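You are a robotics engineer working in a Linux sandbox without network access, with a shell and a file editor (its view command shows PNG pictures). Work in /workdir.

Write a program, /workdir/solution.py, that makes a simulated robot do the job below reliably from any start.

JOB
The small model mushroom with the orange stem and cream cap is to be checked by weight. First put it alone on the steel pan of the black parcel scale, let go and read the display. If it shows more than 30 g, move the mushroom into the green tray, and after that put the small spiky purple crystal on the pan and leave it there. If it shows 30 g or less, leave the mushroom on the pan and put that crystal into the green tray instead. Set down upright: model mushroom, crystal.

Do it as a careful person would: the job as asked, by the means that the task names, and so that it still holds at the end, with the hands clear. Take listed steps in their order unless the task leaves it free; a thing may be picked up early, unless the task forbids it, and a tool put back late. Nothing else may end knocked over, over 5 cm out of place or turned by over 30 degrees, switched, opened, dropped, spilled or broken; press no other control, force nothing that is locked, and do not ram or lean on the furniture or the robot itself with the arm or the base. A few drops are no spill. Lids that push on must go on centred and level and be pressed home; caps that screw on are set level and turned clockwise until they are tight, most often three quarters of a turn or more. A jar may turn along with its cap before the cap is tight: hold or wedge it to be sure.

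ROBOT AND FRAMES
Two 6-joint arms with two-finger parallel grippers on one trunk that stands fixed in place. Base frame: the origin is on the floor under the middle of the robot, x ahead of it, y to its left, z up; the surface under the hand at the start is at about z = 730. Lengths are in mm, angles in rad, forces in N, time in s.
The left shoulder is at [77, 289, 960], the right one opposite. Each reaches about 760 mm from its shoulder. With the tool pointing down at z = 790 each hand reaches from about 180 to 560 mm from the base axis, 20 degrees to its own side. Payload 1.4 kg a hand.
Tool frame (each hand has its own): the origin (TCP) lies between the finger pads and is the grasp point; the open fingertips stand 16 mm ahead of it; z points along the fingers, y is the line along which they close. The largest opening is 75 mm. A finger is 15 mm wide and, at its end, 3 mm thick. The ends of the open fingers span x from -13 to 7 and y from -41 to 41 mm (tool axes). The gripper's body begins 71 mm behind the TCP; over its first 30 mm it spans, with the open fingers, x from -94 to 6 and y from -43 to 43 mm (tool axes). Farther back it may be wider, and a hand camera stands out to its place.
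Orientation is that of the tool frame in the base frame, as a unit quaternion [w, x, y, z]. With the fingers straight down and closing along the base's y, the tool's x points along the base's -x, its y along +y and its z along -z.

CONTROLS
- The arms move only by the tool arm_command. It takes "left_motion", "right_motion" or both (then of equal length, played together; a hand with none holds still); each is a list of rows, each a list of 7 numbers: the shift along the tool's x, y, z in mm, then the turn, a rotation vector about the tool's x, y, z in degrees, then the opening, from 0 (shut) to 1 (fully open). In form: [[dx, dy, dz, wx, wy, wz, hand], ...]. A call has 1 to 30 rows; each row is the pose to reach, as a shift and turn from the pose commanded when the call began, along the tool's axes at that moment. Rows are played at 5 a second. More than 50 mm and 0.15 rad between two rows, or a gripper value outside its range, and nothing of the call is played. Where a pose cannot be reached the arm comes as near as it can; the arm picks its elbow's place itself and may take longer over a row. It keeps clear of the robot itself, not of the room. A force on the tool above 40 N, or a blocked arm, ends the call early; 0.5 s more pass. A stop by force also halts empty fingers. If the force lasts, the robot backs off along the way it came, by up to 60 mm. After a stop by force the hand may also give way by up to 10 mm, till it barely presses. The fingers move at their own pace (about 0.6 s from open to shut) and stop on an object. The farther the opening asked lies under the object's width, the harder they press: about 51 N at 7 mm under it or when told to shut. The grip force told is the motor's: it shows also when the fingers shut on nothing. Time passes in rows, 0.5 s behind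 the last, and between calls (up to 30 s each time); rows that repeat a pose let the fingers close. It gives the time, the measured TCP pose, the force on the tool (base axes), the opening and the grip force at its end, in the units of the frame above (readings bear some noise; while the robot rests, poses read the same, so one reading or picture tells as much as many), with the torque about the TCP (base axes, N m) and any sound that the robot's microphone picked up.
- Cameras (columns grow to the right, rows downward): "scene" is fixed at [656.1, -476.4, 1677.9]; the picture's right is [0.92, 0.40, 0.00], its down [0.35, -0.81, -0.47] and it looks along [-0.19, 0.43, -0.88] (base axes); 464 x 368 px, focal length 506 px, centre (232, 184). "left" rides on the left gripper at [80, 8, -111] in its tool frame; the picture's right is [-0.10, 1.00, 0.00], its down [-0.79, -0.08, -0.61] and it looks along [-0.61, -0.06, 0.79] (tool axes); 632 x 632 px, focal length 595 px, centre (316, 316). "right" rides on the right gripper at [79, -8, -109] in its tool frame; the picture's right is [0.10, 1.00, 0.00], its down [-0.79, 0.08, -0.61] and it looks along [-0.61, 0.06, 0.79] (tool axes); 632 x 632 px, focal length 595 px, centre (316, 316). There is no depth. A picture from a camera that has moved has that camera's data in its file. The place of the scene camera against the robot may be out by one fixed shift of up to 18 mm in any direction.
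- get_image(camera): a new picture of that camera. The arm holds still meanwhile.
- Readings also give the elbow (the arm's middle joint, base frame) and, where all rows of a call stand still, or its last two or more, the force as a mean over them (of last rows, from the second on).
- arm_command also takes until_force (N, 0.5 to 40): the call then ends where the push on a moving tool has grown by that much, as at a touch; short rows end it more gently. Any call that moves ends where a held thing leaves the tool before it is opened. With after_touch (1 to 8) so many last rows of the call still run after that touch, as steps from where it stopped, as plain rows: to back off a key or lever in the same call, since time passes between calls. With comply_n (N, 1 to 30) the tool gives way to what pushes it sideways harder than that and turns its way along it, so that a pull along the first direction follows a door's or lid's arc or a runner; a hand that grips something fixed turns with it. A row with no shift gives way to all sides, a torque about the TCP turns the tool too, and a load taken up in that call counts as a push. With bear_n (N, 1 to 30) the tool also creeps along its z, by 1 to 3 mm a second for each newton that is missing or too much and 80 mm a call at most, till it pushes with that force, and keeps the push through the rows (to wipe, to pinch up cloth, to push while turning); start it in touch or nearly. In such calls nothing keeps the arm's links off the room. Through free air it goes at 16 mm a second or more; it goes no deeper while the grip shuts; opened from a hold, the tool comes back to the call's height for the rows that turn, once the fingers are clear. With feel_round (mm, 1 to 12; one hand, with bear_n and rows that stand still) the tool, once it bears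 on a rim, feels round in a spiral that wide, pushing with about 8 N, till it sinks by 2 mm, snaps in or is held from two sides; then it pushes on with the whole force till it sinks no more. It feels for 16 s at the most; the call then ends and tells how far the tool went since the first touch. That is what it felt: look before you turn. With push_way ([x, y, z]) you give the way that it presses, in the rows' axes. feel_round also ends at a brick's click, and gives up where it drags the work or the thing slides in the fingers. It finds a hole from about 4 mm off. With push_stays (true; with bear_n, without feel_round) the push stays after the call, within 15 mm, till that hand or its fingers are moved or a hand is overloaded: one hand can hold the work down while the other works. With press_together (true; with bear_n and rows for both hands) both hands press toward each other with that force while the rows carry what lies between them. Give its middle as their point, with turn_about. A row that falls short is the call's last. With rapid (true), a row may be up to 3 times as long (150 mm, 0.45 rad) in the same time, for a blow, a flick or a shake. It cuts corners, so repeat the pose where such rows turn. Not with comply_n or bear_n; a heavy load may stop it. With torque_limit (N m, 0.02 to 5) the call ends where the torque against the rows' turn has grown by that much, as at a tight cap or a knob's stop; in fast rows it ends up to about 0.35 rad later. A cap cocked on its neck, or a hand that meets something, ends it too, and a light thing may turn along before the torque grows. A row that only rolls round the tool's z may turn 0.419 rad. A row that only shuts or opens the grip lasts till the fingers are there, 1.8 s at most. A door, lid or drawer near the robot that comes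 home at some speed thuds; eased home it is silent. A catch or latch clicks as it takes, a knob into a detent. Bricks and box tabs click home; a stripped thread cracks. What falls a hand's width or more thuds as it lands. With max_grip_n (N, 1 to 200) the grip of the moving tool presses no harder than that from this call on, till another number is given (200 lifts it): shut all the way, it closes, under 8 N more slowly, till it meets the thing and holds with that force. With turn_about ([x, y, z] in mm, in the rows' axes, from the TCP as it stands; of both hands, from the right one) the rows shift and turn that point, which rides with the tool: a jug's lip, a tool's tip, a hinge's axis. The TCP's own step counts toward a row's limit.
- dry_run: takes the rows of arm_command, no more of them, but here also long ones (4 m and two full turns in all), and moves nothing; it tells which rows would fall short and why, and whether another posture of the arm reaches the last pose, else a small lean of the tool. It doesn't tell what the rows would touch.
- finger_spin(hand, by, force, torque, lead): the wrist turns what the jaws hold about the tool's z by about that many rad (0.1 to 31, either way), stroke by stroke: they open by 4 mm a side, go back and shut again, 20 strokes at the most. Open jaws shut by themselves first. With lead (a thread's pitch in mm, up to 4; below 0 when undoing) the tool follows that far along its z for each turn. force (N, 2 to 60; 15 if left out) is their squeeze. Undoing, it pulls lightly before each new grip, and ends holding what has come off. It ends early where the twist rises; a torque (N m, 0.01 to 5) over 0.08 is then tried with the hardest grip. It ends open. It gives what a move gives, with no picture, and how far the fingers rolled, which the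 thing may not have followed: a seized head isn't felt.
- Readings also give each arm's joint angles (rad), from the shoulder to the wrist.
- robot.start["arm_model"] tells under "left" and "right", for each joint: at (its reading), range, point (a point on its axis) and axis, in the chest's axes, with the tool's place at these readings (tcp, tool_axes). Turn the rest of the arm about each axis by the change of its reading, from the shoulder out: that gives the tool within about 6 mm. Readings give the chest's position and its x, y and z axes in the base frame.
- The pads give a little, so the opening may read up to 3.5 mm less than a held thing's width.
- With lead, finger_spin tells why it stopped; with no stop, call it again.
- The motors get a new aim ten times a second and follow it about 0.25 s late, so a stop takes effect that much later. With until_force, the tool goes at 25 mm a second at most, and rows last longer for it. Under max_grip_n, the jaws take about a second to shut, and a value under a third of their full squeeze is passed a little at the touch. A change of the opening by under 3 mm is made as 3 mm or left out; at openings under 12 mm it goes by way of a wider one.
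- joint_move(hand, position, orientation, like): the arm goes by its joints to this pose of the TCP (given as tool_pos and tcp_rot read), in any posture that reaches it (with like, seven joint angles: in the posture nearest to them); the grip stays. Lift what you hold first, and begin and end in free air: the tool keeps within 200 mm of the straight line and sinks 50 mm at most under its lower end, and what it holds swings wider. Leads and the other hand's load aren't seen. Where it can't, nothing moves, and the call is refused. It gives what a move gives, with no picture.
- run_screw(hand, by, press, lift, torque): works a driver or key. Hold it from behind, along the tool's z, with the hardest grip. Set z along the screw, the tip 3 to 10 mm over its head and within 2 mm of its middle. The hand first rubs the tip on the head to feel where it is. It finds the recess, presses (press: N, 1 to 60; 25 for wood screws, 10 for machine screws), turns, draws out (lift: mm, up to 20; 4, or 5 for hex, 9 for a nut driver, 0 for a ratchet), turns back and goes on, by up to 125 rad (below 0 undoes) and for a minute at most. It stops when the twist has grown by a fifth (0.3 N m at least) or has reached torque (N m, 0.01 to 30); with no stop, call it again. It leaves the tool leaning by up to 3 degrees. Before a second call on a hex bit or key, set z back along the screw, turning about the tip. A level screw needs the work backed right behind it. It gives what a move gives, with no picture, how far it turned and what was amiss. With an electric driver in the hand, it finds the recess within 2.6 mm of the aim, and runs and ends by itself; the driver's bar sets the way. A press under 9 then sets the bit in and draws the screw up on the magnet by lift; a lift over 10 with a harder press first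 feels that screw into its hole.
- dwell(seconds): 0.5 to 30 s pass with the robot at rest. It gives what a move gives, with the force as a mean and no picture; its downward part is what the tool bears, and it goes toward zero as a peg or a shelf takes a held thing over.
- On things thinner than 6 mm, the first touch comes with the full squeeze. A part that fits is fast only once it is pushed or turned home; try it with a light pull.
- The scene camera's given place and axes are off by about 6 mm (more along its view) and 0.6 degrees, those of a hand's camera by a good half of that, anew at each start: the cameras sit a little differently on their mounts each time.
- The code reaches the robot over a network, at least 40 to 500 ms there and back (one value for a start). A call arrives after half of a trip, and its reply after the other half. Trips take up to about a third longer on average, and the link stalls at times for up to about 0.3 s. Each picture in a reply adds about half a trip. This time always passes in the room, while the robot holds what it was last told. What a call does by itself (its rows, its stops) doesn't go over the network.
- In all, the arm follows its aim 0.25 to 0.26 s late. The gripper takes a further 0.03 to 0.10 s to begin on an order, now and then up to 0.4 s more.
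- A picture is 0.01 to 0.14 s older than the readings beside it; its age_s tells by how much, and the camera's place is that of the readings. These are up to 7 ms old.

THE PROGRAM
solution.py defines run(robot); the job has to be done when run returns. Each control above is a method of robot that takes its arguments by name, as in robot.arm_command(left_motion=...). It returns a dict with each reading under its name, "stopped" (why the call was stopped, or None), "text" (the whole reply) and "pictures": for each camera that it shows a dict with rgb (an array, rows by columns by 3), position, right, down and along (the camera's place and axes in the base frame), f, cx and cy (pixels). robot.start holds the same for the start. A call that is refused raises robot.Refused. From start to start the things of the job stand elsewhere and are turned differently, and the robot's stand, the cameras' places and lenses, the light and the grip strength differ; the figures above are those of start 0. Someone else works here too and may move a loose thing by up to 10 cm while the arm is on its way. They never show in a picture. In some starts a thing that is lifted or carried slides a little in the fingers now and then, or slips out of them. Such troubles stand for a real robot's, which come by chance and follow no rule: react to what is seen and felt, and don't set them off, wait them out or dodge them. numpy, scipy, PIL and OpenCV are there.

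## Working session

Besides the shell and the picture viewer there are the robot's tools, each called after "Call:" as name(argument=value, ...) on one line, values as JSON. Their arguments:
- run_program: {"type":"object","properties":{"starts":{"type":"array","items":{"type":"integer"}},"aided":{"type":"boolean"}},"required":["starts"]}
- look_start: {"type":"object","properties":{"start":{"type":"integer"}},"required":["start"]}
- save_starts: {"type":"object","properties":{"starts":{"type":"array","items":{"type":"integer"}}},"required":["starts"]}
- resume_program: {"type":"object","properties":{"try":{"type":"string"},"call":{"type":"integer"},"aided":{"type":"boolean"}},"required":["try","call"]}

Start 0 reads:
time_s: 0.0
left_tool_pos: [317.4, 99.2, 948.7]
left_tcp_rot: [0.0, 0.002, 1.0, -0.004]
left_wrist_force: [-0.7, 0.3, 0.1]
left_ft_torque: [0.01, 0.02, -0.02]
left_grip_width: 75.0
left_grasp_force: 0.1
left_joint angles: [0.585, 0.346, 0.0, 1.543, 1.25, 1.564, 0.581]
left_elbow: [150.8, 239.2, 1208.0]
right_tool_pos: [304.8, -549.1, 949.4]
right_tcp_rot: [0.001, 0.002, 1.0, -0.006]
right_wrist_force: [-0.1, 0.1, 0.1]
right_ft_torque: [0.03, 0.02, -0.02]
right_grip_width: 75.0
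right_grasp_force: 0.1
right_joint angles: [-0.709, 0.419, 0.0, 1.438, 1.276, 1.58, -0.705]
right_elbow: [156.9, -382.9, 1201.0]
chest position: [-0.0, 0.2, 960.1]
chest axes: [[1.0, -0.0002, 0.0], [0.0002, 1.0, 0.0], [0.0, 0.0, 1.0]]
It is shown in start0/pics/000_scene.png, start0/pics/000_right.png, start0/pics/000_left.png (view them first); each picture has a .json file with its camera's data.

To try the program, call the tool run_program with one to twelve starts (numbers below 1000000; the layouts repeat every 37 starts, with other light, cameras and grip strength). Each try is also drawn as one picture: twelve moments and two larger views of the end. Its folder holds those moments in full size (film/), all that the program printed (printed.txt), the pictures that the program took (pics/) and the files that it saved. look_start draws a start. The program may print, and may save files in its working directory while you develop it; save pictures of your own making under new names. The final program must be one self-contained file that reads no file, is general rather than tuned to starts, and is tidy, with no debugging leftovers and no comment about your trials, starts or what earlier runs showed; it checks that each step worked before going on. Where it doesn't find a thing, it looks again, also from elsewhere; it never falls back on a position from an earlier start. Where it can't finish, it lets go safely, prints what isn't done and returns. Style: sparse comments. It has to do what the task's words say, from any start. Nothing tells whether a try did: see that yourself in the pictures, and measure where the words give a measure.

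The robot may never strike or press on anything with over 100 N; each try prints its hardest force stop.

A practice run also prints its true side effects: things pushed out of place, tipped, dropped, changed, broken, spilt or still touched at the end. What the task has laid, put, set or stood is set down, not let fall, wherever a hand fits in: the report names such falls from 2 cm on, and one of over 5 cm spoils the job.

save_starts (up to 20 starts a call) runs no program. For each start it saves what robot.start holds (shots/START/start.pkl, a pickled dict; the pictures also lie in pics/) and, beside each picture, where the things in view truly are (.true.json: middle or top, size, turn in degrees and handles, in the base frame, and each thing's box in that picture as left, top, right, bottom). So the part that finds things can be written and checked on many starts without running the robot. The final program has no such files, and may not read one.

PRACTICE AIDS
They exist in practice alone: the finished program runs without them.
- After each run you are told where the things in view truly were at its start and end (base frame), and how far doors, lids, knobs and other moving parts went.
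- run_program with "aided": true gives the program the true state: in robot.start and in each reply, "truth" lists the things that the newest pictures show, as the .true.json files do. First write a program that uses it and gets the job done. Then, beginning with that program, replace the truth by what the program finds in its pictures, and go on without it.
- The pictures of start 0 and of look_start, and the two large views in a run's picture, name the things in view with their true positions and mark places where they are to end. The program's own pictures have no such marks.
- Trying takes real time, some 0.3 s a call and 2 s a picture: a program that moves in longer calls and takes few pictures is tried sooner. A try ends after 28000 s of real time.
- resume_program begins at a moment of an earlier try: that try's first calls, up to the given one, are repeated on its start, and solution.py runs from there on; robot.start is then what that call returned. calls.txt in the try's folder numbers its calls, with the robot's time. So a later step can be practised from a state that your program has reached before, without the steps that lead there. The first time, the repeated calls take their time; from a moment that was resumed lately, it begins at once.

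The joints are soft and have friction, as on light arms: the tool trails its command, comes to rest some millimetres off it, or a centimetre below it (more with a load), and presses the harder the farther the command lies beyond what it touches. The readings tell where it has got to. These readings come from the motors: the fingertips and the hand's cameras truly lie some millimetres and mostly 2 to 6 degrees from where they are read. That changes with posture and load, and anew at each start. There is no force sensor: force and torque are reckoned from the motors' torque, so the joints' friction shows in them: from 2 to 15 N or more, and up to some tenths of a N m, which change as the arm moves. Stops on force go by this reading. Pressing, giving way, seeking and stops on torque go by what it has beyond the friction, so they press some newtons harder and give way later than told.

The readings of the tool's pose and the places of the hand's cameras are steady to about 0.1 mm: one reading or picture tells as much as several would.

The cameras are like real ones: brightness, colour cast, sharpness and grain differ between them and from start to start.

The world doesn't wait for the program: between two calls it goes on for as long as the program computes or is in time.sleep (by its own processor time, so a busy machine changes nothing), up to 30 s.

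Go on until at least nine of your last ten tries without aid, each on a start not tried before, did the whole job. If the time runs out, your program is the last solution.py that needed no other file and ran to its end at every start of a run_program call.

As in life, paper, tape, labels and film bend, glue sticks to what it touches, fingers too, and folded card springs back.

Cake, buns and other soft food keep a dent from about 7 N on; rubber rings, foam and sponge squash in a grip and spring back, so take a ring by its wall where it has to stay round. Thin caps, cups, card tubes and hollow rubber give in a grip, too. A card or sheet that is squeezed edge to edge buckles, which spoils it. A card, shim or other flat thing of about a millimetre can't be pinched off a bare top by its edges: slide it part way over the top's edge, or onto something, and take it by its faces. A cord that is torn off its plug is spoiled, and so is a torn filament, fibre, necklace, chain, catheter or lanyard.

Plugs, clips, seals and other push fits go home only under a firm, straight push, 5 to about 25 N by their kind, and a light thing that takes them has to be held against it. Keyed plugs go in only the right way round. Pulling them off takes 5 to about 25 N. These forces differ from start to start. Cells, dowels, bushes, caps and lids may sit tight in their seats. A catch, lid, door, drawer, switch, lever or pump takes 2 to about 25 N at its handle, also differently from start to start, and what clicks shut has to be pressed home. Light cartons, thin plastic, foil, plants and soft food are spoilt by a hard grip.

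```bash
cd /workdir; ls -laR . | head -50; for f in start0/pics/*.json; do echo $f; cat $f; echo; done; nproc; free -g; python3 -c "import cv2, scipy, numpy; print(cv2.__version__, scipy.__version__, numpy.__version__)"; pip list 2>/dev/null
```

```text
.:
total 16
drwxr-xr-x  4 agent agent 4096 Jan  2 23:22 .
drwxr-xr-x 22 root  root  4096 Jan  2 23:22 ..
drwxr-xr-x  2 agent agent 4096 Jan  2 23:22 pics
drwxr-xr-x  3 agent agent 4096 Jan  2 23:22 start0

./pics:
total 8
drwxr-xr-x 2 agent agent 4096 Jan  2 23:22 .
drwxr-xr-x 4 agent agent 4096 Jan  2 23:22 ..

./start0:
total 12
drwxr-xr-x 3 agent agent 4096 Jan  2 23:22 .
drwxr-xr-x 4 agent agent 4096 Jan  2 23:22 ..
drwxr-xr-x 2 agent agent 4096 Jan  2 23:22 pics

./start0/pics:
total 1184
drwxr-xr-x 2 agent agent   4096 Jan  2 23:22 .
drwxr-xr-x 3 agent agent   4096 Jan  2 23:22 ..
-rw-r--r-- 1 agent agent    198 Jan  1  1970 000_left.json
-rw-r--r-- 1 agent agent 465748 Jan  1  1970 000_left.png
-rw-r--r-- 1 agent agent    198 Jan  1  1970 000_right.json
-rw-r--r-- 1 agent agent 454059 Jan  1  1970 000_right.png
-rw-r--r-- 1 agent agent    194 Jan  1  1970 000_scene.json
-rw-r--r-- 1 agent agent 268057 Jan  1  1970 000_scene.png
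start0/pics/000_left.json
{"position": [237.0, 107.9, 1060.5], "right": [0.1024, 0.9947, -0.0075], "down": [0.7867, -0.0763, 0.6125], "along": [0.6088, -0.0686, -0.7904], "f": 595.3, "cx": 316.0, "cy": 316.0, "age_s": 0.047}
start0/pics/000_right.json
{"position": [224.7, -555.7, 1058.2], "right": [-0.0933, 0.9956, -0.0113], "down": [0.7859, 0.0806, 0.6131], "along": [0.6113, 0.0483, -0.7899], "f": 595.3, "cx": 316.0, "cy": 316.0, "age_s": 0.039}
start0/pics/000_scene.json
{"position": [656.1, -476.4, 1677.9], "right": [0.917, 0.3989, 0.0], "down": [0.3516, -0.8083, -0.4722], "along": [-0.1884, 0.433, -0.8815], "f": 505.5, "cx": 232.0, "cy": 184.0, "age_s": 0.047}
2
               total        used        free      shared  buff/cache   available
Mem:               3           0           3           0           0           3
Swap:              0           0           0
4.12.0 1.16.1 2.3.5
```

View /workdir/start0/pics/000_scene.png

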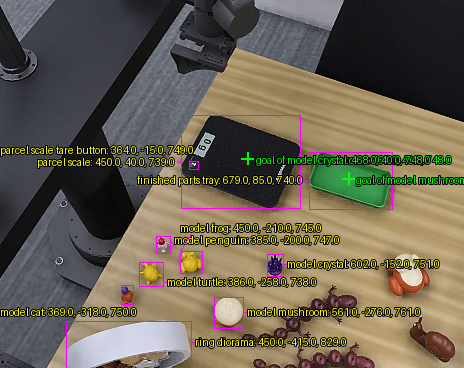

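View /workdir/start0/pics/000_right.png

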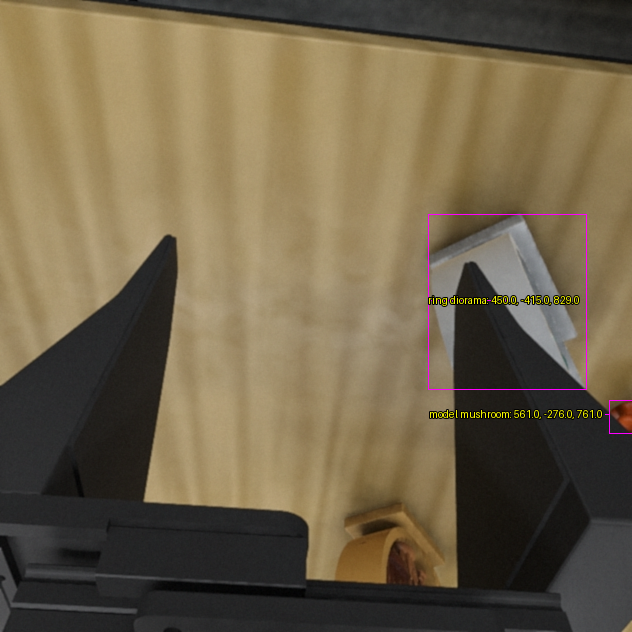

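View /workdir/start0/pics/000_left.png

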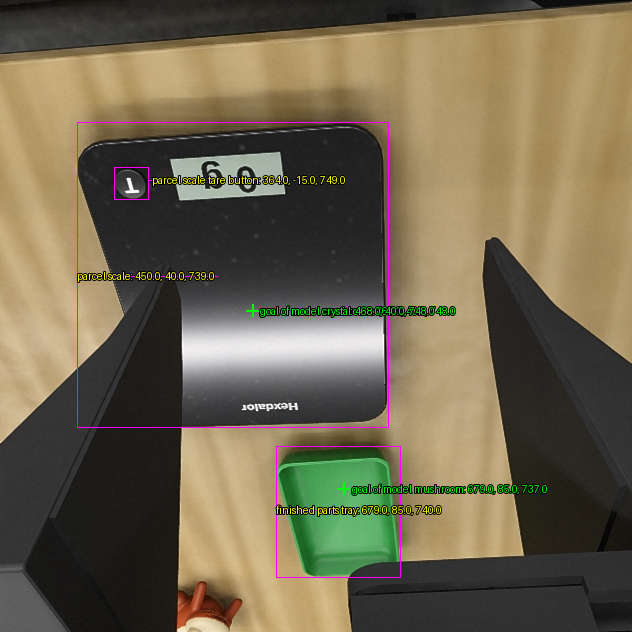

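Call:
save_starts(starts=[0,1,2,3,4,5,6,7,8,9,10,11,12,13,14,15,16,17,18,19])

```text
shots/0: start.pkl, pics/000_scene.true.json, pics/000_right.true.json, pics/000_left.true.json
shots/1: start.pkl, pics/000_scene.true.json, pics/000_right.true.json, pics/000_left.true.json
shots/2: start.pkl, pics/000_scene.true.json, pics/000_right.true.json, pics/000_left.true.json
shots/3: start.pkl, pics/000_scene.true.json, pics/000_right.true.json, pics/000_left.true.json
shots/4: start.pkl, pics/000_scene.true.json, pics/000_right.true.json, pics/000_left.true.json
shots/5: start.pkl, pics/000_scene.true.json, pics/000_right.true.json, pics/000_left.true.json
shots/6: start.pkl, pics/000_scene.true.json, pics/000_right.true.json, pics/000_left.true.json
shots/7: start.pkl, pics/000_scene.true.json, pics/000_right.true.json, pics/000_left.true.json
shots/8: start.pkl, pics/000_scene.true.json, pics/000_right.true.json, pics/000_left.true.json
shots/9: start.pkl, pics/000_scene.true.json, pics/000_right.true.json, pics/000_left.true.json
shots/10: start.pkl, pics/000_scene.true.json, pics/000_right.true.json, pics/000_left.true.json
shots/11: start.pkl, pics/000_scene.true.json, pics/000_right.true.json, pics/000_left.true.json
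shots/12: start.pkl, pics/000_scene.true.json, pics/000_right.true.json, pics/000_left.true.json
shots/13: start.pkl, pics/000_scene.true.json, pics/000_right.true.json, pics/000_left.true.json
shots/14: start.pkl, pics/000_scene.true.json, pics/000_right.true.json, pics/000_left.true.json
shots/15: start.pkl, pics/000_scene.true.json, pics/000_right.true.json, pics/000_left.true.json
shots/16: start.pkl, pics/000_scene.true.json, pics/000_right.true.json, pics/000_left.true.json
shots/17: start.pkl, pics/000_scene.true.json, pics/000_right.true.json, pics/000_left.true.json
shots/18: start.pkl, pics/000_scene.true.json, pics/000_right.true.json, pics/000_left.true.json
shots/19: start.pkl, pics/000_scene.true.json, pics/000_right.true.json, pics/000_left.true.json
```

```bash
cd /workdir; find . -type f | head -40; cat shots/0/pics/*.true.json | head -150
```

```text
./shots/3/start.pkl
./shots/3/pics/000_scene.png
./shots/3/pics/000_left.json
./shots/3/pics/000_left.png
./shots/3/pics/000_scene.json
./shots/3/pics/000_scene.true.json
./shots/3/pics/000_right.true.json
./shots/3/pics/000_right.png
./shots/3/pics/000_left.true.json
./shots/3/pics/000_right.json
./shots/8/start.pkl
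./shots/8/pics/000_scene.png
./shots/8/pics/000_left.json
./shots/8/pics/000_left.png
./shots/8/pics/000_scene.json
./shots/8/pics/000_scene.true.json
./shots/8/pics/000_right.true.json
./shots/8/pics/000_right.png
./shots/8/pics/000_left.true.json
./shots/8/pics/000_right.json
./shots/5/start.pkl
./shots/5/pics/000_scene.png
./shots/5/pics/000_left.json
./shots/5/pics/000_left.png
./shots/5/pics/000_scene.json
./shots/5/pics/000_scene.true.json
./shots/5/pics/000_right.true.json
./shots/5/pics/000_right.png
./shots/5/pics/000_left.true.json
./shots/5/pics/000_right.json
./shots/17/start.pkl
./shots/17/pics/000_scene.png
./shots/17/pics/000_left.json
./shots/17/pics/000_left.png
./shots/17/pics/000_scene.json
./shots/17/pics/000_scene.true.json
./shots/17/pics/000_right.true.json
./shots/17/pics/000_right.png
./shots/17/pics/000_left.true.json
./shots/17/pics/000_right.json
{"time_s": 0.0, "things": [{"name": "model mushroom", "centre": [561.0, -276.0, 761.0], "size": [51.0, 50.0, 61.0], "yaw": -101.0, "tilt": 0, "foot_top_z": [730.0, 791.0]}, {"name": "parcel scale pan", "top": [468.0, 40.0, 748.0], "size": [146.0, 140.0], "yaw": -90.0}, {"name": "finished parts tray", "centre": [679.0, 85.0, 740.0], "size": [160.0, 90.0, 20.0], "yaw": 4.0, "tilt": 0, "foot_top_z": [730.0, 750.0], "box": [276, 446, 400, 577]}, {"name": "model crystal", "centre": [602.0, -152.0, 751.0], "size": [34.0, 31.0, 42.0], "yaw": 125.0, "tilt": 0, "foot_top_z": [730.0, 772.0]}, {"name": "parcel scale tare button", "centre": [364.0, -15.0, 749.0], "handles": [[364.0, -15.0, 751.0]], "moves": "slides", "axis": [0.0, 0.0, -1.0], "now": -0.0, "shut_open": [0.0, 2.0], "box": [114, 167, 148, 199]}, {"name": "ring diorama", "centre": [450.0, -415.0, 829.0], "size": [190.0, 64.0, 198.0], "yaw": -142.0, "tilt":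 0, "foot_top_z": [730.0, 928.0]}, {"name": "parcel scale", "centre": [450.0, 40.0, 739.0], "size": [170.0, 220.0, 18.0], "yaw": -90.0, "tilt": 0, "foot_top_z": [730.0, 748.0], "box": [77, 122, 388, 427]}, {"name": "model cat", "centre": [369.0, -318.0, 750.0], "size": [24.0, 24.0, 40.0], "yaw": -126.0, "tilt": 0, "foot_top_z": [730.0, 770.0]}, {"name": "model penguin", "centre": [385.0, -200.0, 747.0], "size": [28.0, 25.0, 34.0], "yaw": -144.0, "tilt": 0, "foot_top_z": [730.0, 764.0]}, {"name": "model turtle", "centre": [386.0, -258.0, 738.0], "size": [37.0, 43.0, 16.0], "yaw": -121.0, "tilt": 0, "foot_top_z": [730.0, 746.0]}, {"name": "model frog", "centre": [450.0, -210.0, 745.0], "size": [43.0, 39.0, 30.0], "yaw": -142.0, "tilt": 0, "foot_top_z": [730.0, 760.0]}]}{"time_s": 0.0, "things": [{"name": "model mushroom", "centre": [561.0, -276.0, 761.0], "size": [51.0, 50.0, 61.0], "yaw": -101.0, "tilt": 0, "foot_top_z": [730.0, 791.0], "box": [609, 400, 632, 433]}, {"name": "parcel scale pan", "top": [468.0, 40.0, 748.0], "size": [146.0, 140.0], "yaw": -90.0}, {"name": "finished parts tray", "centre": [679.0, 85.0, 740.0], "size": [160.0, 90.0, 20.0], "yaw": 4.0, "tilt": 0, "foot_top_z": [730.0, 750.0]}, {"name": "model crystal", "centre": [602.0, -152.0, 751.0], "size": [34.0, 31.0, 42.0], "yaw": 125.0, "tilt": 0, "foot_top_z": [730.0, 772.0]}, {"name": "parcel scale tare button", "centre": [364.0, -15.0, 749.0], "handles": [[364.0, -15.0, 751.0]], "moves": "slides", "axis": [0.0, 0.0, -1.0], "now": -0.0, "shut_open": [0.0, 2.0]}, {"name": "ring diorama", "centre": [450.0, -415.0, 829.0], "size": [190.0, 64.0, 198.0], "yaw": -142.0, "tilt": 0, "foot_top_z": [730.0, 928.0], "box": [428, 214, 586, 389]}, {"name": "parcel scale", "centre": [450.0, 40.0, 739.0], "size": [170.0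, 220.0, 18.0], "yaw": -90.0, "tilt": 0, "foot_top_z": [730.0, 748.0]}, {"name": "model cat", "centre": [369.0, -318.0, 750.0], "size": [24.0, 24.0, 40.0], "yaw": -126.0, "tilt": 0, "foot_top_z": [730.0, 770.0]}, {"name": "model penguin", "centre": [385.0, -200.0, 747.0], "size": [28.0, 25.0, 34.0], "yaw": -144.0, "tilt": 0, "foot_top_z": [730.0, 764.0]}, {"name": "model turtle", "centre": [386.0, -258.0, 738.0], "size": [37.0, 43.0, 16.0], "yaw": -121.0, "tilt": 0, "foot_top_z": [730.0, 746.0]}, {"name": "model frog", "centre": [450.0, -210.0, 745.0], "size": [43.0, 39.0, 30.0], "yaw": -142.0, "tilt": 0, "foot_top_z": [730.0, 760.0]}]}{"time_s": 0.0, "things": [{"name": "model mushroom", "centre": [561.0, -276.0, 761.0], "size": [51.0, 50.0, 61.0], "yaw": -101.0, "tilt": 0, "foot_top_z": [730.0, 791.0], "box": [214, 297, 243, 328]}, {"name": "parcel scale pan", "top": [468.0, 40.0, 748.0], "size": [146.0, 140.0], "yaw": -90.0}, {"name": "finished parts tray", "centre": [679.0, 85.0, 740.0], "size": [160.0, 90.0, 20.0], "yaw": 4.0, "tilt": 0, "foot_top_z": [730.0, 750.0], "box": [309, 152, 392, 209]}, {"name": "model crystal", "centre": [602.0, -152.0, 751.0], "size": [34.0, 31.0, 42.0], "yaw": 125.0, "tilt": 0, "foot_top_z": [730.0, 772.0], "box": [267, 254, 283, 276]}, {"name": "parcel scale tare button", "centre": [364.0, -15.0, 749.0], "handles": [[364.0, -15.0, 751.0]], "moves": "slides", "axis": [0.0, 0.0, -1.0], "now": -0.0, "shut_open": [0.0, 2.0], "box": [189, 161, 198, 169]}, {"name": "ring diorama", "centre": [450.0, -415.0, 829.0], "size": [190.0, 64.0, 198.0], "yaw": -142.0, "tilt": 0, "foot_top_z": [730.0, 928.0], "box": [66, 321, 191, 368]}, {"name": "parcel scale", "centre": [450.0, 40.0, 739.0], "size": [170.0, 220.0, 18.0], "yaw": -90.0, "tilt": 0, "foot_top_z":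 [730.0, 748.0], "box": [181, 115, 300, 208]}, {"name": "model cat", "centre": [369.0, -318.0, 750.0], "size": [24.0, 24.0, 40.0], "yaw": -126.0, "tilt": 0, "foot_top_z": [730.0, 770.0], "box": [121, 285, 133, 304]}, {"name": "model penguin", "centre": [385.0, -200.0, 747.0], "size": [28.0, 25.0, 34.0], "yaw": -144.0, "tilt": 0, "foot_top_z": [730.0, 764.0], "box": [156, 236, 170, 253]}, {"name": "model turtle", "centre": [386.0, -258.0, 738.0], "size": [37.0, 43.0, 16.0], "yaw": -121.0, "tilt": 0, "foot_top_z": [730.0, 746.0], "box": [139, 262, 163, 286]}, {"name": "model frog", "centre": [450.0, -210.0, 745.0], "size": [43.0, 39.0, 30.0], "yaw": -142.0, "tilt": 0, "foot_top_z": [730.0, 760.0], "box": [180, 251, 202, 273]}]}
```

Call:
save_starts(starts=[20,21,22,23,24,25,26,37,38,39,40,41,42,43,44,45,46,47,48,49])

```text
shots/20: start.pkl, pics/000_scene.true.json, pics/000_right.true.json, pics/000_left.true.json
shots/21: start.pkl, pics/000_scene.true.json, pics/000_right.true.json, pics/000_left.true.json
shots/22: start.pkl, pics/000_scene.true.json, pics/000_right.true.json, pics/000_left.true.json
shots/23: start.pkl, pics/000_scene.true.json, pics/000_right.true.json, pics/000_left.true.json
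shots/24: start.pkl, pics/000_scene.true.json, pics/000_right.true.json, pics/000_left.true.json
shots/25: start.pkl, pics/000_scene.true.json, pics/000_right.true.json, pics/000_left.true.json
shots/26: start.pkl, pics/000_scene.true.json, pics/000_right.true.json, pics/000_left.true.json
shots/37: start.pkl, pics/000_scene.true.json, pics/000_right.true.json, pics/000_left.true.json
shots/38: start.pkl, pics/000_scene.true.json, pics/000_right.true.json, pics/000_left.true.json
shots/39: start.pkl, pics/000_scene.true.json, pics/000_right.true.json, pics/000_left.true.json
shots/40: start.pkl, pics/000_scene.true.json, pics/000_right.true.json, pics/000_left.true.json
shots/41: start.pkl, pics/000_scene.true.json, pics/000_right.true.json, pics/000_left.true.json
shots/42: start.pkl, pics/000_scene.true.json, pics/000_right.true.json, pics/000_left.true.json
shots/43: start.pkl, pics/000_scene.true.json, pics/000_right.true.json, pics/000_left.true.json
shots/44: start.pkl, pics/000_scene.true.json, pics/000_right.true.json, pics/000_left.true.json
shots/45: start.pkl, pics/000_scene.true.json, pics/000_right.true.json, pics/000_left.true.json
shots/46: start.pkl, pics/000_scene.true.json, pics/000_right.true.json, pics/000_left.true.json
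shots/47: start.pkl, pics/000_scene.true.json, pics/000_right.true.json, pics/000_left.true.json
shots/48: start.pkl, pics/000_scene.true.json, pics/000_right.true.json, pics/000_left.true.json
shots/49: start.pkl, pics/000_scene.true.json, pics/000_right.true.json, pics/000_left.true.json
```

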